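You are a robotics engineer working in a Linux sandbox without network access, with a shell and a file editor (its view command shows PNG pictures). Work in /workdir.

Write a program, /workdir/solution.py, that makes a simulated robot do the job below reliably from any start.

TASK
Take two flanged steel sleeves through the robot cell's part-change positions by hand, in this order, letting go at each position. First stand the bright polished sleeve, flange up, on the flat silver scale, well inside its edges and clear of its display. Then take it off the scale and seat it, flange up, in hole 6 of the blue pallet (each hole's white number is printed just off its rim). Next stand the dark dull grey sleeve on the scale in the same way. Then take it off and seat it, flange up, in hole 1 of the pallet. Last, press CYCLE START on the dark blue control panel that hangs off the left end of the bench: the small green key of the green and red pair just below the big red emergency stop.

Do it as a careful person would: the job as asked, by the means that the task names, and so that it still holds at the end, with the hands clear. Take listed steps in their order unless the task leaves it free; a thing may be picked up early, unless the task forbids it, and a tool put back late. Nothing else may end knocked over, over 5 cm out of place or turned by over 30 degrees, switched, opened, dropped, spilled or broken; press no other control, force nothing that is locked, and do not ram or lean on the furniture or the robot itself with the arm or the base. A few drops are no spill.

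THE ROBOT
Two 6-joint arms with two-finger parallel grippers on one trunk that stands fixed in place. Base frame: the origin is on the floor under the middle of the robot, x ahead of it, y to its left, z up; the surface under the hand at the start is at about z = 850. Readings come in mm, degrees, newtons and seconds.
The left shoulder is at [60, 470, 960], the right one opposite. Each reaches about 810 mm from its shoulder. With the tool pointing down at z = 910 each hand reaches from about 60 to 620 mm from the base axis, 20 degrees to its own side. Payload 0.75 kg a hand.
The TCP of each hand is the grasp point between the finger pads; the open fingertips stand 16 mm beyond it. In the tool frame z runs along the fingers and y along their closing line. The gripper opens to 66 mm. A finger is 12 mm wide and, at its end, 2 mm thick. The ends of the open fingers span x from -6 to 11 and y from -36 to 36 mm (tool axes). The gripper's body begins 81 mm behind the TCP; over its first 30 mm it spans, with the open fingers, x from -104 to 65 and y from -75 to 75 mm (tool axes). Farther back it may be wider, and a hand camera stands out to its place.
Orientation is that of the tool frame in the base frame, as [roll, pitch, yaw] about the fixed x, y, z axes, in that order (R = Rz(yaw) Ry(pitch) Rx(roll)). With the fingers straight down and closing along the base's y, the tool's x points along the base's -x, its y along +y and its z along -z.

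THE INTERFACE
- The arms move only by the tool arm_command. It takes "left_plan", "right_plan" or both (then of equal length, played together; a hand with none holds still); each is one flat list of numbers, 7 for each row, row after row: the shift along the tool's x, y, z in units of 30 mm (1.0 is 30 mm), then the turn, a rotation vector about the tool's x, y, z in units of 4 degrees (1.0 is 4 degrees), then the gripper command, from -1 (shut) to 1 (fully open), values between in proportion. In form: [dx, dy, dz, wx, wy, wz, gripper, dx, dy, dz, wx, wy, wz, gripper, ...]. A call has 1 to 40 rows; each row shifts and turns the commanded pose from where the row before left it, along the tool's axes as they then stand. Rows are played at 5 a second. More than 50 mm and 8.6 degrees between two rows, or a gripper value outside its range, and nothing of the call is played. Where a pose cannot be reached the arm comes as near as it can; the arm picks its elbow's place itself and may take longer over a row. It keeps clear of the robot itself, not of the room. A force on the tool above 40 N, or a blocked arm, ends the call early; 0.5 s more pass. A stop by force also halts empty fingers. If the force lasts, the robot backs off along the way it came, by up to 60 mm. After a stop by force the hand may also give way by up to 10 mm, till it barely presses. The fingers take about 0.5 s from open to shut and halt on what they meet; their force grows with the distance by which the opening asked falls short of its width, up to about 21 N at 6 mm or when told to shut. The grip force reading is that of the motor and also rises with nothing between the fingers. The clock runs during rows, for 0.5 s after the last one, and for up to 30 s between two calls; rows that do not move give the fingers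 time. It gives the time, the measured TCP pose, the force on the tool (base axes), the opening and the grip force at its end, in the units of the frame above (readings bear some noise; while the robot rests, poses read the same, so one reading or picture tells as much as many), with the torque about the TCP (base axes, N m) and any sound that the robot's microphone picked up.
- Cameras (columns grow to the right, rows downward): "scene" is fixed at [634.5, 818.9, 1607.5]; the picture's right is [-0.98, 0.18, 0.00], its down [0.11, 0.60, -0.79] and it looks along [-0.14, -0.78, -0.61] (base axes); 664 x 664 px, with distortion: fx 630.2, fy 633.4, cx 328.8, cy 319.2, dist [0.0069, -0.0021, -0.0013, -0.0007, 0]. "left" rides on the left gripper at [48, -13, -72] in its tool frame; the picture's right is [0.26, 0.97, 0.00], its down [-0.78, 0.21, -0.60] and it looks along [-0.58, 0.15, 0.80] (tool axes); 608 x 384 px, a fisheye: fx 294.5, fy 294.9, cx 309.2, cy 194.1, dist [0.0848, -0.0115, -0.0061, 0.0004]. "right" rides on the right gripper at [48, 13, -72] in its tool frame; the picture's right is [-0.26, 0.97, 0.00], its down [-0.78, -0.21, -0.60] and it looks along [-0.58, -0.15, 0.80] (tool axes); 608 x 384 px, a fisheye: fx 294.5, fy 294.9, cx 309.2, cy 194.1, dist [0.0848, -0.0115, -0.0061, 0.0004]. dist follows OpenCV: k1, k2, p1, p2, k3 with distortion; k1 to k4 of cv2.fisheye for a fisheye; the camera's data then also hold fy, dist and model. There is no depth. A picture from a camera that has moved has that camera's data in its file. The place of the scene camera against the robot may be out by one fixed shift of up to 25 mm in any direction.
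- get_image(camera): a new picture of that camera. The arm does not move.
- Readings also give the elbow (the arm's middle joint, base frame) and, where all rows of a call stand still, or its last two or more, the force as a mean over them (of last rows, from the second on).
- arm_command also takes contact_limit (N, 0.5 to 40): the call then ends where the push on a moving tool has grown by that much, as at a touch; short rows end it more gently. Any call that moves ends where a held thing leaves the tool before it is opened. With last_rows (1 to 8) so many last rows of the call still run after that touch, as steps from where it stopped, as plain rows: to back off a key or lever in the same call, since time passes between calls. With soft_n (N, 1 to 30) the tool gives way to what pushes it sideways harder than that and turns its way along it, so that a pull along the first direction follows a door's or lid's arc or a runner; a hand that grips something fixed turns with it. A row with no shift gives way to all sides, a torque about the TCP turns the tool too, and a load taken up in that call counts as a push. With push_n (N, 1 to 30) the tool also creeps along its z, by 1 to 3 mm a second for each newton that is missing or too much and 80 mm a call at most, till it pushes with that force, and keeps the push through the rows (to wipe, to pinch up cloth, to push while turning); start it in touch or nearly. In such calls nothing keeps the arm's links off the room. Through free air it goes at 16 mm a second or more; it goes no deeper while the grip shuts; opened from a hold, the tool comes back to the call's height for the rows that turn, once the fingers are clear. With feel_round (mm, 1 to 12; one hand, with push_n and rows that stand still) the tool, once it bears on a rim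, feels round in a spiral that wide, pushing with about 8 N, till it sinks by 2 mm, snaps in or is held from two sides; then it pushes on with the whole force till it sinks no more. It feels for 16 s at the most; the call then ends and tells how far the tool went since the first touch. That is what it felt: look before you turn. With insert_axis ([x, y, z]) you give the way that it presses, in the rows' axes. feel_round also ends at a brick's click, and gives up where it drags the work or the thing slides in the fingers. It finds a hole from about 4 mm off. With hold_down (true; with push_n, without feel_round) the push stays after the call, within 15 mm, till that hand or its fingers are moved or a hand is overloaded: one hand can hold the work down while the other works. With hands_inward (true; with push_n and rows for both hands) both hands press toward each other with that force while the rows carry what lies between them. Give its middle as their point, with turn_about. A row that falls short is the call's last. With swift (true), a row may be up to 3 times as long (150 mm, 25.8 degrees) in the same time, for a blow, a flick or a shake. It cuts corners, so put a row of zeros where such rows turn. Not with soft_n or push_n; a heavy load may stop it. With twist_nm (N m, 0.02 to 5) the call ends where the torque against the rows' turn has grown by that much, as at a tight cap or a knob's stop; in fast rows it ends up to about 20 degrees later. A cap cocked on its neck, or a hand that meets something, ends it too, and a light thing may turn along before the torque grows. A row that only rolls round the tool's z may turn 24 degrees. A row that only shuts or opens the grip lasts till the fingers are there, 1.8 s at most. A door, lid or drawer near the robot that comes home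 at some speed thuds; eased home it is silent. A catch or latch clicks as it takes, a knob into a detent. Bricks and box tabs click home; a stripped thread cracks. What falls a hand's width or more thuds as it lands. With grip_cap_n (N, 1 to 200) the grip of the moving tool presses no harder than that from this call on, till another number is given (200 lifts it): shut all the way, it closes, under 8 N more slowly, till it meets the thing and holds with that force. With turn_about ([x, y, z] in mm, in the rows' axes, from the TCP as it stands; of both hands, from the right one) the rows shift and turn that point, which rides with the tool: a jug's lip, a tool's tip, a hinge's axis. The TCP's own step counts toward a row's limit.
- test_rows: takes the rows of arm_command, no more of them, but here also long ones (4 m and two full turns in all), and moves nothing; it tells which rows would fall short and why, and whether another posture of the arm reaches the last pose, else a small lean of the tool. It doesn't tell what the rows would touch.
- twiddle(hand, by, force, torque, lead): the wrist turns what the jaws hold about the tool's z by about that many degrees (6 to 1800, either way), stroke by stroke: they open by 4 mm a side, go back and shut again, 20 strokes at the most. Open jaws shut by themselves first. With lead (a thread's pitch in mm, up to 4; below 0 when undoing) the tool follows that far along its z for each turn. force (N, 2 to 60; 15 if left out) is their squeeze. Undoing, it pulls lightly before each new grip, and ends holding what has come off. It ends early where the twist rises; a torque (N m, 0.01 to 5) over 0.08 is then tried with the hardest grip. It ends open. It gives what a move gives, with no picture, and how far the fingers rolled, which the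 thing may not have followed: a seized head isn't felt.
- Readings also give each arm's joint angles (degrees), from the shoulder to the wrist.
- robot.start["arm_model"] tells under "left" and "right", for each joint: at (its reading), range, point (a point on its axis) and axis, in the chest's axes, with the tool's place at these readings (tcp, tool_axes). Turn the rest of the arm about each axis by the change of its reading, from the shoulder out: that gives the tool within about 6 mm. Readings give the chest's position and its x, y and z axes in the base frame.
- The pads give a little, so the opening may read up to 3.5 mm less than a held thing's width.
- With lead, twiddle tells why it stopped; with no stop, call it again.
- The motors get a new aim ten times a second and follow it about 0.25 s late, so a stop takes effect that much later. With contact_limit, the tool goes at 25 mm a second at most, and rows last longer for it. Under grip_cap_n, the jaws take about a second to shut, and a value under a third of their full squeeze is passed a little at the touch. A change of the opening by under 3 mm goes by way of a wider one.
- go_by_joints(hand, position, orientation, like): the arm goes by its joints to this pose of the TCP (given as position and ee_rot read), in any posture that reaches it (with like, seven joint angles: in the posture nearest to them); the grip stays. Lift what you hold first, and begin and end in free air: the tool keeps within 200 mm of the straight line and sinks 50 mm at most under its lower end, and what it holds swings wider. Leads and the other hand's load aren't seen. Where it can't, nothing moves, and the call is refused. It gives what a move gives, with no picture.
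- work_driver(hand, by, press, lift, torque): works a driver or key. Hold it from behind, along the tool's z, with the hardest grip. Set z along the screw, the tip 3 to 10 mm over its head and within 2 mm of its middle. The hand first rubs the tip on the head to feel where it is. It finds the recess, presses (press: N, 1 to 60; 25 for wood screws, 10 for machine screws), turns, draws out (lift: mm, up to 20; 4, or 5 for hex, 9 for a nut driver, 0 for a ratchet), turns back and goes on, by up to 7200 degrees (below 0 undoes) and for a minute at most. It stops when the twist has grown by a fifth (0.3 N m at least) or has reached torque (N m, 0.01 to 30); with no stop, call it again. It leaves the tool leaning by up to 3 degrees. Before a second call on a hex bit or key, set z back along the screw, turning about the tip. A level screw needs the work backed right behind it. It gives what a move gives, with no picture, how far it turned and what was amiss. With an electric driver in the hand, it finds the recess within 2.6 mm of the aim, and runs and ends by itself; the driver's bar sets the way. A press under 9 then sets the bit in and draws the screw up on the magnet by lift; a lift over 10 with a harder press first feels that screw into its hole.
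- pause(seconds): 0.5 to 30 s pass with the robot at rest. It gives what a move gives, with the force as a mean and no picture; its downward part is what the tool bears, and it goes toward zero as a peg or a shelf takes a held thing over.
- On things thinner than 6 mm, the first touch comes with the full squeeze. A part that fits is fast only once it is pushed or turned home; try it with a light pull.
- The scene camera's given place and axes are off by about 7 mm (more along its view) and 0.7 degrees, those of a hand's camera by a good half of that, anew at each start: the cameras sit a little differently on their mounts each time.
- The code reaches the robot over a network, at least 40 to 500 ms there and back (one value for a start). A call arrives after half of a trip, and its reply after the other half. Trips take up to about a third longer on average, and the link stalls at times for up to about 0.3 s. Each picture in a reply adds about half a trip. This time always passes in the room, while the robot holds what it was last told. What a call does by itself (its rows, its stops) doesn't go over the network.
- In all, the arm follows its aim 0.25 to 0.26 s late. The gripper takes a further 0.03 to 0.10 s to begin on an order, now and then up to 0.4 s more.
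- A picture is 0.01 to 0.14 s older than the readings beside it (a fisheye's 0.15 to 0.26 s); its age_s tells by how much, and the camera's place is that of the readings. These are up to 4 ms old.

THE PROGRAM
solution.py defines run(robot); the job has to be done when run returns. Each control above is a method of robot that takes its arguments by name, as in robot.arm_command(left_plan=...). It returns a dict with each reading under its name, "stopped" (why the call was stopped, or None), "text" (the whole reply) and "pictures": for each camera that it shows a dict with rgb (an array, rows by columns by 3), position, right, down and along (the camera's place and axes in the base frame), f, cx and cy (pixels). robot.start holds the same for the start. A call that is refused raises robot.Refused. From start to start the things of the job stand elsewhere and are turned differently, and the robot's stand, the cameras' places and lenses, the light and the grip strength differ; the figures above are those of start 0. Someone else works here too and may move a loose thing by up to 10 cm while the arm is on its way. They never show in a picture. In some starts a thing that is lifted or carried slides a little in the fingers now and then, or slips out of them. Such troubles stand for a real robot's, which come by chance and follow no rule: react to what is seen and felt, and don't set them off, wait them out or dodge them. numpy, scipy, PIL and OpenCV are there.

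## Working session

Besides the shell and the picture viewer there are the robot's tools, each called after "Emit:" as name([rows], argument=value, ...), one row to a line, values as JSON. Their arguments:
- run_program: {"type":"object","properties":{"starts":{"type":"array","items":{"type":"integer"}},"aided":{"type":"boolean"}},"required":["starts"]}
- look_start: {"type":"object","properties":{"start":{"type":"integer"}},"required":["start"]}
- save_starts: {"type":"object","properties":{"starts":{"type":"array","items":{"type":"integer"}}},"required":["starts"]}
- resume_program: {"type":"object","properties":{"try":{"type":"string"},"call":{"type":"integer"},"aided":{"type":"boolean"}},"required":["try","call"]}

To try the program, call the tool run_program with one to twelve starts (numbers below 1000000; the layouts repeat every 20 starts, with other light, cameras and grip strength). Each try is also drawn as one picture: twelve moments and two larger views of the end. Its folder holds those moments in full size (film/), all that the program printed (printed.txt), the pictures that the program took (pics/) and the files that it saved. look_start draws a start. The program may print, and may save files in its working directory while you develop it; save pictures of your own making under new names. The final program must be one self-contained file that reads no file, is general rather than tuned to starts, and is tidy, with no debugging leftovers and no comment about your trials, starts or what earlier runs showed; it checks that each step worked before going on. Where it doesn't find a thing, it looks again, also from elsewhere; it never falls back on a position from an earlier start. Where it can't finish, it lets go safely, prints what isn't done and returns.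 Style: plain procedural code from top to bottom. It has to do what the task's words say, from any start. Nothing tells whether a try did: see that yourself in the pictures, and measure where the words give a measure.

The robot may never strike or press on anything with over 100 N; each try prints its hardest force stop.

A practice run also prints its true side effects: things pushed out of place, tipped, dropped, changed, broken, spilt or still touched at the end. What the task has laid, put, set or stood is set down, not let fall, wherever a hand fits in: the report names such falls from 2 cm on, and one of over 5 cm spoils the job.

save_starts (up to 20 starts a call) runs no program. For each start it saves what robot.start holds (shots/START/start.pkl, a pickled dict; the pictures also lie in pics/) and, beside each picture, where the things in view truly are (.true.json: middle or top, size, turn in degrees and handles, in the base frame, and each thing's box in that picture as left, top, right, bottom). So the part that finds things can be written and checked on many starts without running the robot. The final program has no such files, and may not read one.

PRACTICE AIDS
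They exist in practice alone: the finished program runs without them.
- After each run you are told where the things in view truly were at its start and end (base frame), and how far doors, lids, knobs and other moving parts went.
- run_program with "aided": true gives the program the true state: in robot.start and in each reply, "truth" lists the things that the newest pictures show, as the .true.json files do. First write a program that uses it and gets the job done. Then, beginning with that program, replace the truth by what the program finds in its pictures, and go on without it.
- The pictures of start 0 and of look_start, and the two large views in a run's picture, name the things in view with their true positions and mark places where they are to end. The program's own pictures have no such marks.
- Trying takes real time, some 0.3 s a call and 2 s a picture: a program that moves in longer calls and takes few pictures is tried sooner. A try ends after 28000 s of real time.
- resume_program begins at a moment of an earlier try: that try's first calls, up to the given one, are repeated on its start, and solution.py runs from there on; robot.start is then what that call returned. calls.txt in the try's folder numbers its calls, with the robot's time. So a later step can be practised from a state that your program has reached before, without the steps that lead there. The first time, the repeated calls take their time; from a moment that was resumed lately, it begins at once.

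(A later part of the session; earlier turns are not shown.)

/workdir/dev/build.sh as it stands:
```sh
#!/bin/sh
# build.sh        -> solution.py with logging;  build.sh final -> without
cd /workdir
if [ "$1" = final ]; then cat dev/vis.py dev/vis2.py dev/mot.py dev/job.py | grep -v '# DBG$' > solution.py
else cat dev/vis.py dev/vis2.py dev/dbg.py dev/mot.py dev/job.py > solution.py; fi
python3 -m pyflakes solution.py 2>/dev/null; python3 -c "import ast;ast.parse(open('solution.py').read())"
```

```bash
cd /workdir && cat dev/mot.py
```

```text
WRIST_TO_TCP = 200.0
# Distances from shoulder to wrist. On an arm that is nearly straight, the joints' friction reads as a
# large force on the tool, and the more so under load.
ARM_LIMIT, EASY_REACH, LOADED_LIMIT, LOADED_REACH = 590.0, 575.0, 552.0, 522.0
GRASP_POINT = np.array([3.0, 0.0, 2.0])
LEVEL = np.array([1.0, 1.0, 0.0])


class Unfinished(Exception):
    pass


def tool_axes(heading, tilt):
    """The fingers lean from straight down by tilt toward heading, and close on a level line."""
    return turn([0, 0, heading]) @ turn([0, -tilt, 0]) @ np.diag([-1.0, 1.0, -1.0])


def heading_of(v):
    return np.degrees(np.arctan2(v[1], v[0]))


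def righting(axis):
    """The smallest turn that makes axis point up."""
    normal = np.cross(axis, UP)
    return turn(np.degrees(np.arctan2(np.linalg.norm(normal), axis[2])) * unit(normal + 1e-12))


def take_readings(arm, reply):
    hand = arm["hand"]
    arm["p"] = np.array(reply[hand + "_position"], float) + arm["shift"]
    arm["R"] = arm["twist"] @ Rotation.from_euler("xyz", reply[hand + "_ee_rot"], degrees=True).as_matrix()
    arm["opening"], arm["joints"] = reply[hand + "_grip_width"], reply[hand + "_joint angles"]
    arm["force"] = np.array(reply[hand + "_wrist_force"], float)
    arm["clicked"] = any(line.startswith("heard") and "click" in line for line in reply["text"].splitlines())


def make_arm(robot, hand):
    """twist and shift turn the motors' readings into the pose that the camera shows; aim is the commanded pose."""
    start = robot.start
    arm = dict(robot=robot, hand=hand, twist=np.eye(3), shift=np.zeros(3), grip=1.0, held=None, parked=True,
               shoulder=np.add(start["arm_model"][hand]["point"][1], start["chest position"]))
    take_readings(arm, start)
    arm["aim_p"], arm["aim_R"] = arm["p"], arm["R"]
    arm["mount"] = calibrate_camera(hand, start["pictures"][hand])
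    return arm


def wrist_of(arm, p, motor_R):
    return p - WRIST_TO_TCP * motor_R[:, 2] - arm["shoulder"]


def within_reach(arm, p, motor_R):
    """The nearest place to p, at its height, that leaves the elbow a little bent."""
    wrist = wrist_of(arm, p, motor_R)
    excess = np.hypot(*wrist[:2]) - np.sqrt(max(ARM_LIMIT ** 2 - wrist[2] ** 2, 1.0))
    return p - max(excess, 0.0) * unit(wrist * LEVEL)


def facing(arm, p, R):
    """R turned about the vertical so that the wrist need not bend sideways to hold it at p."""
    outward = unit((p - arm["shoulder"]) * LEVEL)
    sideways = arm["twist"] @ np.cross(UP, outward)
    R = turn((heading_of(sideways) - heading_of(R[:, 1])) * UP) @ R
    lean, off = R[:, 2] @ outward, R[:, 2] @ sideways
    return turn(-np.degrees(off * lean / (lean ** 2 + 0.03)) * UP) @ R


def leaning(arm, p, tilt):
    return facing(arm, p, tool_axes(0, tilt))


def tilt_to_reach(arm, p, reach=EASY_REACH):
    """How far the fingers have to lean outward for the tool to get to p."""
    tilts = np.arange(0.0, 76.0)
    wrist = wrist_of(arm, p, np.zeros((3, 3)))
    outward = unit(wrist * LEVEL)
    fingers = np.outer(np.sin(np.radians(tilts)), outward) - np.outer(np.cos(np.radians(tilts)), UP)
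    reached = np.linalg.norm(wrist - WRIST_TO_TCP * fingers @ arm["twist"], axis=1) < reach
    return tilts[reached.argmax()] if reached.any() else np.inf


def go_by_joints(arm, p, motor_R):
    """Commands a pose by way of the joints, which also passes where the wrist is straight."""
    like = [*arm["joints"][:4], 0.0, arm["joints"][5], 0.0]
    angles = Rotation.from_matrix(motor_R).as_euler("xyz", degrees=True)
    return arm["robot"].go_by_joints(hand=arm["hand"], position=(p - arm["shift"]).tolist(), orientation=angles.tolist(), like=like)


def rows_to(arm, goal_p, goal_R, speed):
    """Rows that ease the commanded pose to a goal, at most speed mm a row, and the place where they end."""
    rows, p, R = [], arm["aim_p"], arm["aim_R"]
    way, swing = goal_p - p, turn_of(R.T @ goal_R)
    count = int(np.ceil(1.3 * max(np.linalg.norm(way) / speed, np.linalg.norm(swing) / min(5, speed / 3), 0.1)))
    for t in np.linspace(0, 1, count + 1)[1:]:
        t -= 0.6 * np.sin(2 * np.pi * t) / (2 * np.pi)
        next_R = arm["aim_R"] @ turn(t * swing)
        next_p = within_reach(arm, arm["aim_p"] + t * way, next_R)
        rows.append([*(R.T @ (next_p - p) / 30), *(turn_of(R.T @ next_R) / 4), arm["grip"]])
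        p, R = next_p, next_R
    return rows, p


def steer(arm, poses, speed, still=1):
    """Leads the commanded pose through the poses. Tells what stopped it, if anything."""
    for goal_p, goal_R in poses:
        rows, end = rows_to(arm, goal_p, goal_R, speed)
        rows += [[0, 0, 0, 0, 0, 0, arm["grip"]]] * still
        for first in range(0, len(rows), 40):
            plan = [float(value) for row in rows[first:first + 40] for value in row]
            reply = arm["robot"].arm_command(**{arm["hand"] + "_plan": plan})
            fell_short = "out of reach" in reply["text"]
            if fell_short:
                dbg("SHORT", reply["stopped"], [l for l in reply["text"].splitlines() if "out of reach" in l], arm["joints"])  # DBG
                reply = go_by_joints(arm, end, goal_R)
            take_readings(arm, reply)
            dbg_call(arm, reply, end, goal_R)  # DBG
            if reply["stopped"]:
                dbg("STOPPED", reply["stopped"][:90], arm["p"], arm["force"])  # DBG
                arm["aim_p"], arm["aim_R"] = arm["p"], arm["twist"].T @ arm["R"]
                return reply["stopped"]
            if fell_short:
                break
        arm["aim_p"], arm["aim_R"] = end, goal_R
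    return None


def travel(arm, poses, speed=25.0):
    """A move through free air; the aim lies above the poses by as much as the arm sags."""
    arm["parked"] = False
    return steer(arm, [(p + 9 * UP, arm["twist"].T @ R) for p, R in poses], speed)


def turned_aim(arm, swing):
    return arm["twist"].T @ turn(swing) @ arm["twist"] @ arm["aim_R"]


def nudge(arm, shift, swing=(0, 0, 0), speed=6.0):
    return steer(arm, [(arm["aim_p"] + shift, turned_aim(arm, swing))], speed)


def turn_to(arm, R):
    return turn_of(R @ arm["R"].T)


def wrist_now(arm):
    return wrist_of(arm, arm["p"], arm["twist"].T @ arm["R"])


def settle(arm, p, R, level=0.8, height=1.5, angle=0.8, tries=8):
    """Corrects the aim till the readings are at the pose, coming from above, since a shoulder that has to rise again
    sticks. Tells whether they got there."""
    for attempt in range(tries + 1):
        shift, swing = p - arm["p"], turn_to(arm, R)
        if np.hypot(*shift[:2]) < level and abs(shift[2]) < height and np.linalg.norm(swing) < angle:
            dbg("   settled", attempt, shift, "lag", arm["p"] - arm["aim_p"])  # DBG
            return True
        if attempt == tries or nudge(arm, shift + min(8.0, 0.2 * np.linalg.norm(shift)) * UP, swing):
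            dbg("   NOT settled", shift, swing, "lag", arm["p"] - arm["aim_p"])  # DBG
            return False


def go_over(arm, p, R):
    """Takes the empty hand to a pose, crossing the bench high enough to pass over what stands on it."""
    height = max(p[2], BENCH_Z + 150)
    rise = [(arm["p"] * LEVEL + height * UP, arm["R"])] if arm["p"][2] < height - 20 else []
    if np.linalg.norm((p - arm["p"]) * LEVEL) < 60:
        return travel(arm, [(p, R)])
    return travel(arm, rise + [(p * LEVEL + height * UP, R), (p, R)])


def swing_to(arm, p, R):
    """Takes the empty hand through free air to a pose for which the wrist has to bend the other way."""
    arm["parked"] = False
    arm["aim_p"], arm["aim_R"] = p + 9 * UP, arm["twist"].T @ R
    reply = go_by_joints(arm, arm["aim_p"], arm["aim_R"])
    take_readings(arm, reply)
    dbg_call(arm, reply, arm["aim_p"], arm["aim_R"])  # DBG
    if reply["stopped"]:
        arm["aim_p"], arm["aim_R"] = arm["p"], arm["twist"].T @ arm["R"]


def park(arm):
    if not arm["parked"]:
        move = go_over if arm["R"][2, 2] < -0.3 else swing_to
        move(arm, arm["shoulder"] + [240, 0, 190], tool_axes(0, 0))
        arm["parked"] = True


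def set_grip(arm, value):
    arm["grip"] = value
    return steer(arm, [(arm["aim_p"], arm["aim_R"])], 6.0, still=2)


def look(arm):
    hand = arm["hand"]
    picture = arm["robot"].get_image(camera=hand)["pictures"][hand]
    dbg_look(arm)  # DBG
    return hand_view(hand, picture, arm["mount"], arm["opening"], arm["twist"], arm["shift"])


def hover(arm, p, distance, tilt=10.0):
    """Takes the hand to where its camera sees p between the fingers, about distance mm beyond them."""
    for tilt in np.arange(tilt, 60, 5):
        R = leaning(arm, p, tilt)
        place = p - R @ [-0.15 * distance, 0, distance]
        if tilt_to_reach(arm, place) <= tilt:
            break
    go_over(arm, place, R)


def look_at(arm, p, distance, tilt=10.0):
    hover(arm, p, distance, tilt)
    return look(arm)


def correct_twist(arm, view, correction, fits):
    """Turns the arm's idea of its tool, and with it the view and what was found in it."""
    arm["twist"], arm["R"] = correction @ arm["twist"], correction @ arm["R"]
    view["tool_R"] = correction @ view["tool_R"]
    for pose in [view] + fits:
        pose["p"], pose["R"] = view["tool_p"] + correction @ (pose["p"] - view["tool_p"]), correction @ pose["R"]


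def correct_shift(arm, view, shift):
    for pose, keys in ((arm, ("shift", "p", "aim_p", "shoulder")), (view, ("p", "tool_p"))):
        for key in keys:
            pose[key] = pose[key] + shift
```

```bash
cd /workdir && sed -n 1,310p dev/job.py
```

```text
SEATS = {"polished": 6, "dull": 1}
WORK_CENTRE = np.array([420.0, 0.0, BENCH_Z])
PAN_CENTRE, PAN_ROOM, PAN_LIMIT = np.array([18.0, 0.0, 0.0]), np.array([24.0, 27.0]), np.array([39.0, 42.0])
# Flat spots between the pallet's holes, where a sleeve can rest while it changes hands.
RESTS = [np.array([x, y, 0.0]) for x in (-40, 0, 40) for y in (-39, 0, 39) if x == 0 or y != 0]
HOLE_DEPTH, CLEARANCE = 22.0, 18.0
# How far the fingers lean at least, and at most when seating, when standing on the scale and when reaching out.
LEAST_TILT, SEATING_TILT, STANDING_TILT, MOST_TILT = 15.0, 32.0, 40.0, 60.0
# Farther out than this the shoulder hardly raises a sleeve, so it is first slid nearer.
LIFTING_RANGE = 620.0


def scene_view(cell):
    view = make_view(cell["robot"].get_image(camera="scene")["pictures"]["scene"])
    view["p"] = view["p"] + cell["scene_shift"]
    return view


def levelled(fit):
    return dict(p=fit["p"], R=righting(fit["R"][:, 2]) @ fit["R"])


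def well_seen(fit, share, count):
    return fit is not None and fit["share"] > share and fit["share"] * fit["seen"] > count


def bench_height(cell):
    return cell["pallet"]["p"][2] - PALLET_TOP


def use(cell, hand):
    """The arm that is to work next; the other one gets out of its way."""
    for arm in cell["arms"].values():
        if arm["hand"] != hand:
            park(arm)
    return cell["arms"][hand]


def look_for_pallet(arm, guess):
    for offset in ((0, 0, 0), (0, 90, 0), (0, -90, 0), (100, 0, 0), (-80, 0, 0)):
        view = look_at(arm, guess + offset, 190)
        fit = find_pallet(view, guess + offset, 120)
        dbg("pallet", arm["hand"], fs(fit))  # DBG
        if well_seen(fit, 0.7, 110) and fit["R"][2, 2] > 0.98:
            return view, fit
    raise Unfinished("the pallet was not found")


def survey_pallet(cell):
    """Finds the pallet and brings the scene camera and both hands into one frame by it."""
    from_scene = find_pallet(scene_view(cell), WORK_CENTRE + PALLET_TOP * UP, 250)
    dbg("pallet scene", fs(from_scene))  # DBG
    pallet = levelled(from_scene) if well_seen(from_scene, 0.55, 120) else None
    for hand in ("right", "left"):
        arm = use(cell, hand)
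        view, fit = look_for_pallet(arm, WORK_CENTRE + PALLET_TOP * UP if pallet is None else pallet["p"])
        if pallet is None or np.linalg.norm(turn_of(pallet["R"] @ fit["R"].T)) > 10:
            pallet = levelled(fit)
        correct_twist(arm, view, pallet["R"] @ fit["R"].T, [fit])
        if hand == "right":
            pallet["p"] = fit["p"]
            cell["pallet"] = pallet
            if well_seen(from_scene, 0.55, 120):
                cell["scene_shift"] = cell["scene_shift"] + fit["p"] - from_scene["p"]
            survey_scale(cell)
        else:
            correct_shift(arm, view, pallet["p"] - fit["p"])
        dbg("twist", hand, turn_of(arm["twist"]), "shift", arm["shift"])  # DBG


def survey_scale(cell):
    arm = use(cell, "right")
    level = WORK_CENTRE * LEVEL + [-50, -150, bench_height(cell) + SCALE_TOP]
    places = [cell["scale"]["p"] if "scale" in cell else find_scale(cell["overview"], level, 130)["p"]]
    for place in places + [level + [x, y, 0] for x, y in ((0, 0), (0, -150), (0, 150), (80, -50))]:
        for _ in range(2):
            nearer = place + 55 * unit((arm["shoulder"] - place) * LEVEL)
            fit = find_scale(look_at(arm, nearer, 250, 0.0), place, 130)
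            dbg("scale", fs(fit))  # DBG
            if not (well_seen(fit, 0.7, 55) and fit["match"] > 0.45):
                break
            if fit["display"] > 0.012:
                cell["scale"] = levelled(fit)
                return
            place = fit["p"]
    raise Unfinished("the scale was not found")


def sleeves_in(cell, view, centre, half, count):
    """The upright sleeves that a view shows, each with its brightness against that of the bench."""
    centre = centre * LEVEL + (bench_height(cell) + SLEEVE_HEIGHT) * UP
    image, free, _ = top_view(view, view["rgb"], centre - SLEEVE_HEIGHT * UP, 250, 5.0)
    wood = image[(free > 0.5) & (image[..., 0] > 1.25 * image[..., 2])]
    found = find_flanges(view, centre, half, (2, 15, 28), count)
    for fit in found:
        fit["shine"] = np.log(flange_brightness(view, fit) / (np.median(wood.mean(1)) if len(wood) else 128.0))
        dbg("   flange", fs(fit))  # DBG
    return found


def survey_sleeves(cell):
    """Finds both sleeves and tells the polished from the dull one."""
    arm = use(cell, "left")
    from_scene = sleeves_in(cell, cell["overview"], WORK_CENTRE, 330, 4)
    places = [fit["p"] for fit in from_scene]
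    places += [WORK_CENTRE + [x, y, SLEEVE_HEIGHT] for x, y in ((130, 120), (130, -30), (-40, 120), (-40, -100))]
    found = []
    for place in places:
        if len(found) < 2 and all(np.linalg.norm(place - fit["p"]) > 45 for fit in found):
            for fit in sleeves_in(cell, look_at(arm, place, 160), place, 130, 3):
                if all(np.linalg.norm(fit["p"] - other["p"]) > 45 for other in found):
                    found.append(fit)
    if len(found) < 2:
        raise Unfinished("a sleeve was not found standing")
    found = sorted(found, key=lambda fit: -fit["rings"])[:2]
    contrast = found[0]["shine"] - found[1]["shine"]
    twins = [[other for other in from_scene if np.linalg.norm(other["p"] - fit["p"]) < 45] for fit in found]
    if all(twins):
        contrast += twins[0][0]["shine"] - twins[1][0]["shine"]
    dbg("contrast", contrast)  # DBG
    for name, top in cell["sleeves"].items():
        stayed = [np.linalg.norm(fit["p"] - top) < 20 for fit in found]
        contrast += (1.5 if name == "polished" else -1.5) * (int(stayed[0]) - int(stayed[1]))
    polished, dull = found if contrast > 0 else found[::-1]
    cell["sleeves"] = {"polished": polished["p"], "dull": dull["p"]}


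def survey(cell):
    for arm in cell["arms"].values():
        park(arm)
    cell["overview"] = scene_view(cell)
    before = cell["scene_shift"]
    survey_pallet(cell)
    cell["overview"]["p"] = cell["overview"]["p"] + cell["scene_shift"] - before
    survey_sleeves(cell)


def seat_of(cell, hole):
    """Where the top of a sleeve is when it sits in this hole."""
    return cell["pallet"]["p"] + cell["pallet"]["R"] @ HOLES[hole] + (SLEEVE_HEIGHT - HOLE_DEPTH) * UP


def place_of(cell, top):
    """Where a sleeve with this top stands: a hole's number, "scale", "pallet" or "bench"."""
    for hole in HOLES:
        off = top - seat_of(cell, hole)
        if np.hypot(*off[:2]) < 10 and abs(off[2]) < 7:
            return hole
    for place, centre, half in (("scale", PAN_CENTRE, PAN_LIMIT), ("pallet", 0.0, PALLET_HALF)):
        off = (top - cell[place]["p"]) @ cell[place]["R"] - centre
        if (np.abs(off[:2]) < half).all() and abs(off[2] - SLEEVE_HEIGHT) < 9:
            return place
    return "bench"


def others(cell, name):
    return [top for key, top in cell["sleeves"].items() if key != name]


def grasp_pose(top, R):
    return top - FLANGE_THICKNESS / 2 * UP - R @ GRASP_POINT


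def spots_at(cell, name, place):
    """Where the top of a sleeve may come to be at a place, each with the cost of choosing it."""
    if place in HOLES:
        return [(seat_of(cell, place), 0.0)]
    if place == "scale":
        offsets = np.mgrid[-1:2, -1:2, 0:1].reshape(3, -1).T * [*PAN_ROOM, 0]
        spots = [(PAN_CENTRE + offset, 0.15 * np.linalg.norm(offset)) for offset in offsets]
    else:
        spots = [(rest, 0.5 * (56 - min(np.linalg.norm(rest - hole) for hole in HOLES.values()))) for rest in RESTS]
    spots = [(cell[place]["p"] + cell[place]["R"] @ spot + SLEEVE_HEIGHT * UP, cost) for spot, cost in spots]
    return [spot for spot in spots if all(np.linalg.norm(spot[0] - other) > 85 for other in others(cell, name))]


def strain(cell, arm, start, end, place):
    """How awkward it is for an arm to take a sleeve from start to end, and the tilt of its fingers for that."""
    height = cell["pallet"]["p"][2] + CLEARANCE + SLEEVE_HEIGHT - FLANGE_THICKNESS / 2
    least, easy = (max(tilt_to_reach(arm, top * LEVEL + height * UP, reach) for top in (start, end))
                   for reach in (LOADED_LIMIT, LOADED_REACH))
    if place == "pallet" and tilt_to_reach(arm, start, ARM_LIMIT - 2) <= MOST_TILT:
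        least = min(least, MOST_TILT)
    limit = SEATING_TILT if place in HOLES else STANDING_TILT
    tilt = max(LEAST_TILT, least, min(easy, limit))
    if tilt > (MOST_TILT if place == "pallet" else limit):
        return np.inf, tilt
    over_fixture = arm["hand"] == "right" and tilt > 30 and place_of(cell, start) == "bench"
    cost = 15 + max(tilt, 30) + 8 * np.clip(easy - tilt, 0, 12) + 250 * over_fixture
    return cost + 40 * cell["mishaps"].count((arm["hand"], place)), tilt


def easiest_way(cell, name, start, goals, may_rest, known):
    """Cost and first move (hand, tilt, spot, place) of the easiest way to take a sleeve from start through the goals."""
    key = (*start, len(goals), may_rest)
    if goals and key not in known:
        plans = [(np.inf, None)]
        for place, onward in ((goals[0], goals[1:]), ("pallet", goals))[:1 + may_rest]:
            for spot, cost in spots_at(cell, name, place):
                cost += easiest_way(cell, name, spot, onward, place != "pallet", known)[0]
                for hand, arm in cell["arms"].items():
                    awkward, tilt = strain(cell, arm, start, spot, place)
                    plans.append((cost + awkward, (hand, tilt, spot, place)))
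        known[key] = min(plans, key=lambda plan: plan[0])
    return known.get(key, (0.0, None))


def room_around(cell, name, top):
    """The gap between a sleeve that stands on the bench and the pallet, the scale or the other sleeve."""
    gaps = [np.linalg.norm((top - other) * LEVEL) - 2 * FLANGE_RADIUS - 15 for other in others(cell, name)]
    for thing, half in ((cell["pallet"], PALLET_HALF), (cell["scale"], SCALE_HALF)):
        gaps.append(np.linalg.norm(np.maximum(np.abs((top - thing["p"]) @ thing["R"])[:2] - half, 0)) - BODY_RADIUS)
    return min(gaps)


def slid_nearer(cell, name, arm):
    """Where a sleeve that is too far out for lifting can be slid to, or None."""
    top = cell["sleeves"][name]
    inward = (arm["shoulder"] - top) * LEVEL
    if place_of(cell, top) != "bench" or np.linalg.norm(inward) < LIFTING_RANGE:
        return None
    length = 0.0
    while np.linalg.norm(inward) - length > LIFTING_RANGE - 30 and room_around(cell, name, top + (length + 5) * unit(inward)) > 18:
        length += 5
    return top + length * unit(inward) if length > 15 else None


def plan_move(cell, name, goals):
    """Hand, tilt, spot and place of the next move of a sleeve."""
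    move = easiest_way(cell, name, cell["sleeves"][name], goals, True, {})[1]
    if move is None:
        raise Unfinished(f"the {name} sleeve is out of reach")
    hand, tilt, spot, place = move
    nearer = slid_nearer(cell, name, cell["arms"][hand])
    dbg("PLAN", name, cell["sleeves"][name], place_of(cell, cell["sleeves"][name]), "->", hand, tilt, spot, place, nearer)  # DBG
    return move if nearer is None else (hand, tilt, nearer, "bench")


def hide_sleeve(view, p, R):
    for radius, depths in ((FLANGE_RADIUS, (0, FLANGE_THICKNESS)), (BODY_RADIUS, (0, SLEEVE_HEIGHT))):
        hide(view, np.vstack([ring(radius + 0.5, 24, -depth)[0] for depth in depths]) @ R.T + p, 5)


def align(cell, arm, view, place, fits=()):
    """Corrects the arm's idea of its pose, and the fits with it, by the scale or pallet. Tells whether that was seen."""
    if place == "scale":
        thing = cell["scale"]
        fit = fit_scale(view, thing["p"], thing["R"], 8)
    else:
        thing = cell["pallet"]
        fit = max((fit_pallet(view, thing["p"] + shift, thing["R"], (8, 8, 5, 2, 2, 2), (14, 10, 7, 4, 3, 2, 2))
                   for shift in ((0, 0, 0), (8, 0, 0), (-8, 0, 0), (0, 8, 0), (0, -8, 0))), key=lambda f: f["share"] * f["seen"])
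    dbg("   align", place, fs(fit), "off", fit["p"] - thing["p"])  # DBG
    if not well_seen(fit, 0.6, 22):
        return False
    if place != "scale":
        correct_twist(arm, view, righting(fit["R"][:, 2]), [fit, *fits])
        correct_twist(arm, view, thing["R"] @ fit["R"].T, [fit, *fits])
    correct_shift(arm, view, thing["p"] - fit["p"])
    for other in fits:
        other["p"] = other["p"] + thing["p"] - fit["p"]
    return True


def sight_sleeve(cell, arm, name, spread):
    """Looks at a standing sleeve, which also shows the arm where up is. Tells whether it is about where it was."""
    view = look(arm)
    top = cell["sleeves"][name]
    fit = fit_flange(view, top, np.eye(3), spread)
    dbg("   sight", fs(fit), "off", fit["p"] - top)  # DBG
    if not well_seen(fit, 0.6, 100) or fit["R"][2, 2] < np.cos(np.radians(7)):
        return False
    correct_twist(arm, view, righting(fit["R"][:, 2]), [fit])
    place = place_of(cell, top)
    if place != "bench" and spread > 6:
        for other in others(cell, name) + [fit["p"]]:
            hide_sleeve(view, other, np.eye(3))
        align(cell, arm, view, place, [fit])
    cell["sleeves"][name] = fit["p"]
    return True


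def holding(arm):
    return abs(arm["opening"] - 2 * FLANGE_RADIUS + 1.5) < 3.5


def held_pose(arm, view):
    return view["tool_p"] + view["tool_R"] @ arm["held"][0], view["tool_R"] @ arm["held"][1]


def sight_held(arm, view):
    """Updates the pose of the held sleeve in the tool's frame. Tells whether it was seen."""
    p, R = held_pose(arm, view)
    for spread, lean in ((4, 3), (12, 8)):
        fit = fit_flange(view, p, R, spread, lean)
        dbg("   held", fs(fit), "tool", view["tool_R"].T @ (fit["p"] - view["tool_p"]))  # DBG
        if well_seen(fit, 0.65, 80):
            arm["held"] = view["tool_R"].T @ (fit["p"] - view["tool_p"]), view["tool_R"].T @ fit["R"]
            return True
    return False


def let_go(arm):
    arm["held"] = None
    set_grip(arm, 1.0)
    nudge(arm, 22 * UP - 12 * arm["R"][:, 2])
    nudge(arm, 30 * UP - 50 * arm["R"][:, 2], speed=15.0)
```

```bash
cd /workdir && sed -n 310,600p dev/job.py
```

```text
def grasp(cell, arm, name, tilt):
    """Closes the fingers on a sleeve's flange. Tells whether it is held."""
    R = leaning(arm, cell["sleeves"][name], tilt)
    go_over(arm, grasp_pose(cell["sleeves"][name], R) - 70 * R[:, 2] + 35 * UP, R)
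    for spread, back, rise in ((22, 38, 0.9 * max(tilt - 25, 0)), (6, 0, 0)):
        if not sight_sleeve(cell, arm, name, spread):
            return False
        top = cell["sleeves"][name]
        R = leaning(arm, top, tilt)
        settle(arm, grasp_pose(top, R) - back * R[:, 2] + rise * UP, R, 1.0 + back / 40, 1.5 + back / 12)
    off = (grasp_pose(top, R) - arm["p"]) @ R
    dbg("grasp off", off, "reach", np.linalg.norm(wrist_now(arm)))  # DBG
    if (np.abs(off) < [4.5, 3, 6]).all():
        arm["held"] = (top - arm["p"]) @ arm["R"], arm["R"].T
        set_grip(arm, -1.0)
        dbg("opening", arm["opening"])  # DBG
        if holding(arm):
            return True
    let_go(arm)
    return False


def slide(cell, arm, name, spot):
    """Slides the gripped sleeve along the bench, which bears its weight. Tells whether it is still in the fingers."""
    top, R = cell["sleeves"][name], arm["R"]
    goal = arm["p"] + spot - top
    for _ in range(14):
        shift = (goal - arm["p"]) * LEVEL
        dbg("    slide", shift, "lag", arm["p"] - arm["aim_p"], arm["force"], arm["opening"], turn_to(arm, R))  # DBG
        if np.linalg.norm(shift) < 6 or not holding(arm):
            break
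        easing = (arm["p"][2] + 12 - arm["aim_p"][2]) * UP
        nudge(arm, shift * min(1.0, 22 / np.linalg.norm(shift)) + easing, turn_to(arm, R), 4.0)
    cell["sleeves"][name] = spot + (arm["p"] - goal) * LEVEL
    return holding(arm)


def lift(arm, height):
    """Raises the held sleeve straight up by height, in steps that keep it over its spot. Tells whether it got there."""
    goal, R = arm["p"] + height * UP, arm["R"]
    for _ in range(24):
        shift = goal - arm["p"]
        dbg("    lift", shift, "lag", arm["p"] - arm["aim_p"], arm["force"], arm["opening"], turn_to(arm, R))  # DBG
        if shift[2] < 3 or not holding(arm) or nudge(arm, 0.8 * shift * LEVEL + 8 * UP, turn_to(arm, R)):
            break
    return holding(arm) and arm["p"][2] > goal[2] - 3


def lower(arm, goal, R, beyond=12.0):
    """Lowers the held sleeve straight down till it bears on something. Tells how far above goal the tool is then."""
    sinking, stalls = False, 0
    for _ in range(70):
        shift, height = goal - arm["p"], arm["p"][2]
        dbg("    lower", shift, "lag", arm["p"] - arm["aim_p"], arm["force"], arm["opening"])  # DBG
        if stalls >= (1 if arm["force"][2] > 8.5 else 3) or shift[2] > beyond or not holding(arm):
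            break
        steering = 0.0 if stalls else 0.6
        if nudge(arm, steering * shift * LEVEL - 4 * UP, steering * turn_to(arm, R)):
            break
        sunk = height - arm["p"][2]
        sinking = sinking or sunk > 2.5 or arm["force"][2] > 8.5
        stalls = stalls + 1 if sinking and sunk < 1.3 else 0
    return arm["p"][2] - goal[2]


def carrying_pose(arm, top):
    """The pose of the tool that holds the sleeve upright with its top at top."""
    R = facing(arm, top, righting(arm["R"] @ arm["held"][1][:, 2]) @ arm["R"])
    return top - R @ arm["held"][0], R


def carry(cell, arm, name, spot):
    """Lifts the sleeve over what lies on its way and takes it to above spot. Tells whether it got there."""
    for attempt in range(3):
        way = np.linspace(arm["p"], spot, 30) * LEVEL
        tops = [spot * LEVEL + (cell["pallet"]["p"][2] + CLEARANCE + SLEEVE_HEIGHT) * UP]
        for other in others(cell, name):
            near = way[np.linalg.norm(way - other * LEVEL, axis=1) < 72]
            if len(near):
                tops.insert(0, near[-1] + (other[2] + CLEARANCE + SLEEVE_HEIGHT) * UP)
        poses = [carrying_pose(arm, top) for top in tops]
        if lift(arm, poses[0][0][2] - arm["p"][2]):
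            sag, droop = (arm["aim_p"][2] - arm["p"][2]) * UP, arm["R"].T @ arm["twist"] @ arm["aim_R"]
            if not steer(arm, [(p + sag, arm["twist"].T @ R @ droop) for p, R in poses], 14.0 - 4 * attempt):
                dbg("carried", arm["p"], "lag", arm["p"] - arm["aim_p"], arm["opening"], "reach", np.linalg.norm(wrist_now(arm)))  # DBG
                return holding(arm)
    return False


def sight_place(cell, arm, name, place):
    """Looks at the held sleeve and at the place below it. Tells whether both were seen."""
    view = look(arm)
    top, axes = held_pose(arm, view)
    seen = (view["p"] - top) @ axes[:, 2] > 6 and sight_held(arm, view)
    hide_sleeve(view, *held_pose(arm, view))
    for other in others(cell, name):
        hide_sleeve(view, other, np.eye(3))
    return align(cell, arm, view, place) and seen


def set_down(cell, arm, name, place, spot):
    """Stands or seats the held sleeve at spot. Tells whether it has got there."""
    depth = HOLE_DEPTH if place in HOLES else 0.0
    hovers = ((20, 1.0), (9, 1.0), (7, 0.8)) if depth else ((12, 2.0),)
    for _ in range(4):
        for gap, exactness in hovers:
            if not holding(arm) or not (sight_place(cell, arm, name, place) or place == "pallet"):
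                return False
            settle(arm, *carrying_pose(arm, spot + (depth + gap) * UP), exactness, 4.0, tries=6)
        short = lower(arm, *carrying_pose(arm, spot))
        dbg("short", short)  # DBG
        if abs(short) < (7 if depth else 11) and holding(arm):
            cell["sleeves"][name], cell["set_at"][name] = spot, place
            return True
        lift(arm, depth + CLEARANCE - short)
    return False


def move_sleeve(cell, name, goals):
    """One move of a sleeve toward the first of its goals. Tells whether it ended where it was meant to."""
    hand, tilt, spot, place = plan_move(cell, name, goals)
    arm = use(cell, hand)
    if not grasp(cell, arm, name, tilt):
        return False
    cell["set_at"][name] = None
    if place == "bench":
        placed = slide(cell, arm, name, spot)
    else:
        placed = carry(cell, arm, name, spot) and set_down(cell, arm, name, place, spot)
    if not placed and holding(arm):
        cell["mishaps"].append((hand, place))
        rest = min(spots_at(cell, name, "pallet"), key=lambda spot: np.linalg.norm(spot[0] - arm["shoulder"]) + 8 * spot[1])[0]
        dbg("PUT BACK", rest)  # DBG
        if not (carry(cell, arm, name, rest) and set_down(cell, arm, name, "pallet", rest)):
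            lower(arm, arm["p"], arm["R"], 150.0)
    nudge(arm, 4 * UP)
    let_go(arm)
    placed = placed and sight_sleeve(cell, arm, name, 14)
    dbg("NOW", name, placed, cell["sleeves"][name], place_of(cell, cell["sleeves"][name]))  # DBG
    return placed and place_of(cell, cell["sleeves"][name]) == place


def bring(cell, name, goals):
    for _ in range(10):
        if place_of(cell, cell["sleeves"][name]) == cell["set_at"].get(name) == goals[0]:
            return
        if not move_sleeve(cell, name, goals):
            survey(cell)
    raise Unfinished(f"the {name} sleeve did not get to its place")


def check_seats(cell):
    """Looks whether both sleeves still sit in their holes, and seats again one that does not."""
    for _ in range(3):
        arm, seated = use(cell, "left"), []
        for name, hole in SEATS.items():
            hover(arm, cell["sleeves"][name], 80, 15.0)
            seated.append(sight_sleeve(cell, arm, name, 22) and place_of(cell, cell["sleeves"][name]) == hole)
        if all(seated):
            return
        survey(cell)
        for name, hole in SEATS.items():
            bring(cell, name, (hole,))
    raise Unfinished("the sleeves were not both seen in their holes")


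FINGERTIP = np.array([4.0, 0.0, 15.5])


def look_for_key(arm):
    set_grip(arm, 1.0)
    for side, height, heading in ((-50, 130, -12), (-130, 130, -25), (0, 130, 10), (-50, 200, -12), (-50, 70, -12)):
        swing_to(arm, arm["shoulder"] + [450, side, height], tool_axes(heading, 88))
        key = find_key(look(arm))
        dbg("key", fs(key))  # DBG
        if well_seen(key, 0.7, 70):
            return key
    raise Unfinished("the CYCLE START key was not found")


def pressing_axes(arm, key):
    """Fingers square to the panel, or turned from that toward the arm's own line as far as the reach demands."""
    square = tool_axes(heading_of(key["R"][:, 0]), 90)
    line = key["p"] - arm["shoulder"]
    swing = turn_of(tool_axes(heading_of(line), 90 + np.degrees(np.arcsin(unit(line)[2]))) @ square.T)
    for part in np.linspace(0, 1, 11):
        R = turn(part * swing) @ square
        if np.linalg.norm(wrist_of(arm, key["p"] - R @ FINGERTIP, arm["twist"].T @ R)) < EASY_REACH:
            break
    return R


def sight_key(arm, key):
    """The key's pose, seen anew from close by, or None."""
    view = look(arm)
    starts = [key["p"]] + [p for p, _ in key_pairs(view) if np.linalg.norm(p - key["p"]) < 40]
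    fit = max((fit_key(view, p, key["R"], close=True) for p in starts), key=lambda f: f["share"] * f["seen"])
    dbg("   key", fs(fit), "off", fit["p"] - key["p"])  # DBG
    red, green, _ = sample(view["rgb"], project(view, upright_ring(fit["p"], 1, 12)[0])).mean(0)
    return dict(p=fit["p"], R=key["R"]) if well_seen(fit, 0.6, 40) and green > red else None


def advance(arm, goal, R, step):
    """Takes the tool along its fingers as far as goal, steering onto the line through it, and ends early at a click.

    Steady steps keep each joint turning one way, so that its friction does not make the tool hunt."""
    for _ in range(25):
        off = (goal - arm["p"]) @ R
        dbg("    advance", off, "lag", (arm["p"] - arm["aim_p"]) @ R, arm["force"] @ R)  # DBG
        if off[2] < 1:
            return True
        if nudge(arm, R @ [*np.clip(0.7 * off[:2], -2 * step, 2 * step), step], 0.5 * turn_to(arm, R)) or arm["clicked"]:
            break
    return False


def press_key(arm, key):
    """One approach to the key with the shut fingers. Tells whether it clicked."""
    R = pressing_axes(arm, key)
    arm["grip"] = -1.0
    travel(arm, [(key["p"] - R @ (FINGERTIP + [0, 0, gap]) + rise * UP, R) for gap, rise in ((170, 15), (120, 0))])
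    for gap, step in ((70, 12.0), (32, 7.0), (7, 4.0)):
        key = sight_key(arm, key)
        if key is None or not advance(arm, key["p"] - R @ (FINGERTIP + [0, 0, gap]), R, step):
            return False
    if np.hypot(*((key["p"] - arm["p"]) @ R - FINGERTIP)[:2]) > 4.5:
        return False
    advance(arm, key["p"] - R @ (FINGERTIP - [0, 0, 7]), R, 1.6)
    clicked = arm["clicked"]
    if clicked:
        nudge(arm, 1.5 * R[:, 2])
    return clicked


def press_cycle_start(cell):
    arm = use(cell, "left")
    park(arm)
    for _ in range(5):
        clicked = press_key(arm, look_for_key(arm))
        dbg("clicked", clicked)  # DBG
        nudge(arm, -25 * arm["R"][:, 2])
        nudge(arm, -110 * arm["R"][:, 2], speed=15.0)
        if clicked:
            return
    raise Unfinished("CYCLE START did not click")


def clear_hands(cell):
    """Sets down whatever is still held and takes both hands away from the work."""
    for arm in cell["arms"].values():
        try:
            if arm["held"] is not None and holding(arm):
                lower(arm, arm["p"], arm["R"], 150.0)
            if arm["held"] is not None:
                let_go(arm)
            park(arm)
        except cell["robot"].Refused as reason:
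            print(f"The {arm['hand']} hand could not be taken away: {reason}")


def run(robot):
    cell = dict(robot=robot, arms={hand: make_arm(robot, hand) for hand in SIDE}, scene_shift=np.zeros(3),
                sleeves={}, set_at={}, mishaps=[])
    to_do = [step for name, hole in SEATS.items()
             for step in (f"stand the {name} sleeve on the scale", f"seat the {name} sleeve in hole {hole}")]
    to_do += ["check both seats", "press CYCLE START"]
    try:
        survey(cell)
        for name, hole in SEATS.items():
            for goals in (("scale", hole), (hole,)):
                bring(cell, name, goals)
                to_do.pop(0)
        for step in (check_seats, press_cycle_start):
            step(cell)
            to_do.pop(0)
    except (Unfinished, robot.Refused) as reason:
        print(f"Stopped, because {reason}. Not done: {'; '.join(to_do)}.")
    clear_hands(cell)
```

```bash
cd /workdir && sh dev/build.sh && cat dev/sm.py && cat dev/ln.sh && cat dev/exp5.py
```

```text
import sys,re
for d in sys.argv[1:]:
    o=d.split('_')[-1]+': '; L=open(d+'/log.txt').read().splitlines()
    for i,l in enumerate(L):
        l=re.sub(r'\s+',' ',l).strip()
        if l.startswith('PLAN'):
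            m=re.search(r'PLAN (\w+) .*\] (\w+) -> (\w+) (\d+)\.\d+ \[.*?\] (\w+) (None|\[)',l)
            o+=' %s:%s%s>%s'%(m[1][0],m[3][0],m[4],m[5][0] if m[6]=='None' else 'slide')
        elif l.startswith('NOW') and 'False' in l: o+='(FAIL@%d)'%i
        elif l.startswith('STOPPED'): o+='[SLIP]' if 'left the tool' in l else '!'
        elif l.startswith('SHORT'): o+='~'
        elif l.startswith('PUT BACK'): o+='[back@%d]'%i
        elif l.startswith('pallet scene') and i>3: o+=' SURVEY@%d'%i
        elif l.startswith('clicked'): o+=' key:'+l[8]
        elif l.startswith('short') and abs(float(l.split()[1]))>5: o+='{%.0f}'%float(l.split()[1])
        elif l.startswith('NOT settled'): o+='.'
        elif l.startswith('EVENT'): o+=' <%s>'%l[6:40]
    print(o)
#!/bin/sh
# ln.sh dir from to [drop]
sed -n "$2,$3p" $1/log.txt | sed 's/  */ /g; s/\[ /[/g; s/ \]/]/g' | grep -Ev "${4:-^ settled}" | awk '/\[look/{printf "%s", $2" "; next} {print}' | cut -c1-125


def run(robot):
    import pickle
    cell = dict(robot=robot, arms={hand: make_arm(robot, hand) for hand in SIDE}, scene_shift=np.zeros(3), sleeves={}, mishaps=[])
    survey(cell)
    rng = np.random.default_rng(int(abs(robot.start["pictures"]["scene"]["position"][0]) * 10))
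    data = []
    def shot(arm, p, dist, name):
        look_at(arm, p, dist, 5.0)
        r = robot.get_image(camera=arm["hand"])
        data.append(dict(name=name, hand=arm["hand"], pic=r["pictures"][arm["hand"]], mount=arm["mount"], opening=arm["opening"], twist=arm["twist"], shift=arm["shift"],
                         truth=[t for t in r["truth"] if "sleeve" in t["name"]], pallet=cell["pallet"], scale=cell["scale"], at=p, dist=dist))
        pickle.dump(data, open("drops.pkl", "wb"))
        return [t for t in r["truth"] if t["name"].startswith(name)]
    for name in ("polished", "dull"):
        for attempt in range(4):
            arm = use(cell, "left")
            if slid_nearer(cell, name, arm) is not None:
                move_sleeve(cell, name, ("scale", 1))
            if not grasp(cell, arm, name, 38.0):
                survey(cell); continue
            while True:
                side = rng.integers(4)
                off = [(83.5, rng.uniform(-119, 119)), (rng.uniform(-60, 83), -119), (rng.uniform(-60, 83), -135), (rng.uniform(-60, 60), rng.uniform(-100, 100))][side]
                spot = cell["pallet"]["p"] + [*off, 62] + [*rng.uniform(-10, 10, 2), 0]
                if np.linalg.norm((spot - arm["shoulder"]) * LEVEL) < 635 and all(np.linalg.norm((spot - o) * LEVEL) > 110 for o in others(cell, name)):
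                    break
            carry(cell, arm, name, spot)
            set_grip(arm, 1.0); arm["held"] = None
            nudge(arm, 50 * UP, speed=15.0)
            t = shot(arm, spot - 40 * UP, 190, name)
            print(name, (spot - cell["pallet"]["p"]).round(), [(x["centre"], x["tilt"], x["yaw"]) for x in t], "pallet", cell["pallet"]["p"].round())
            if t and t[0]["tilt"] < 3:
                cell["sleeves"][name] = np.array(t[0]["centre"]) + [0, 0, 31]
                continue
            if t:
                cell["sleeves"][name] = c = np.array(t[0]["centre"])
                shot(arm, c, 110, name)
                shot(use(cell, "right"), c + [*rng.uniform(-50, 50, 2), 0], 200, name)
            break
```

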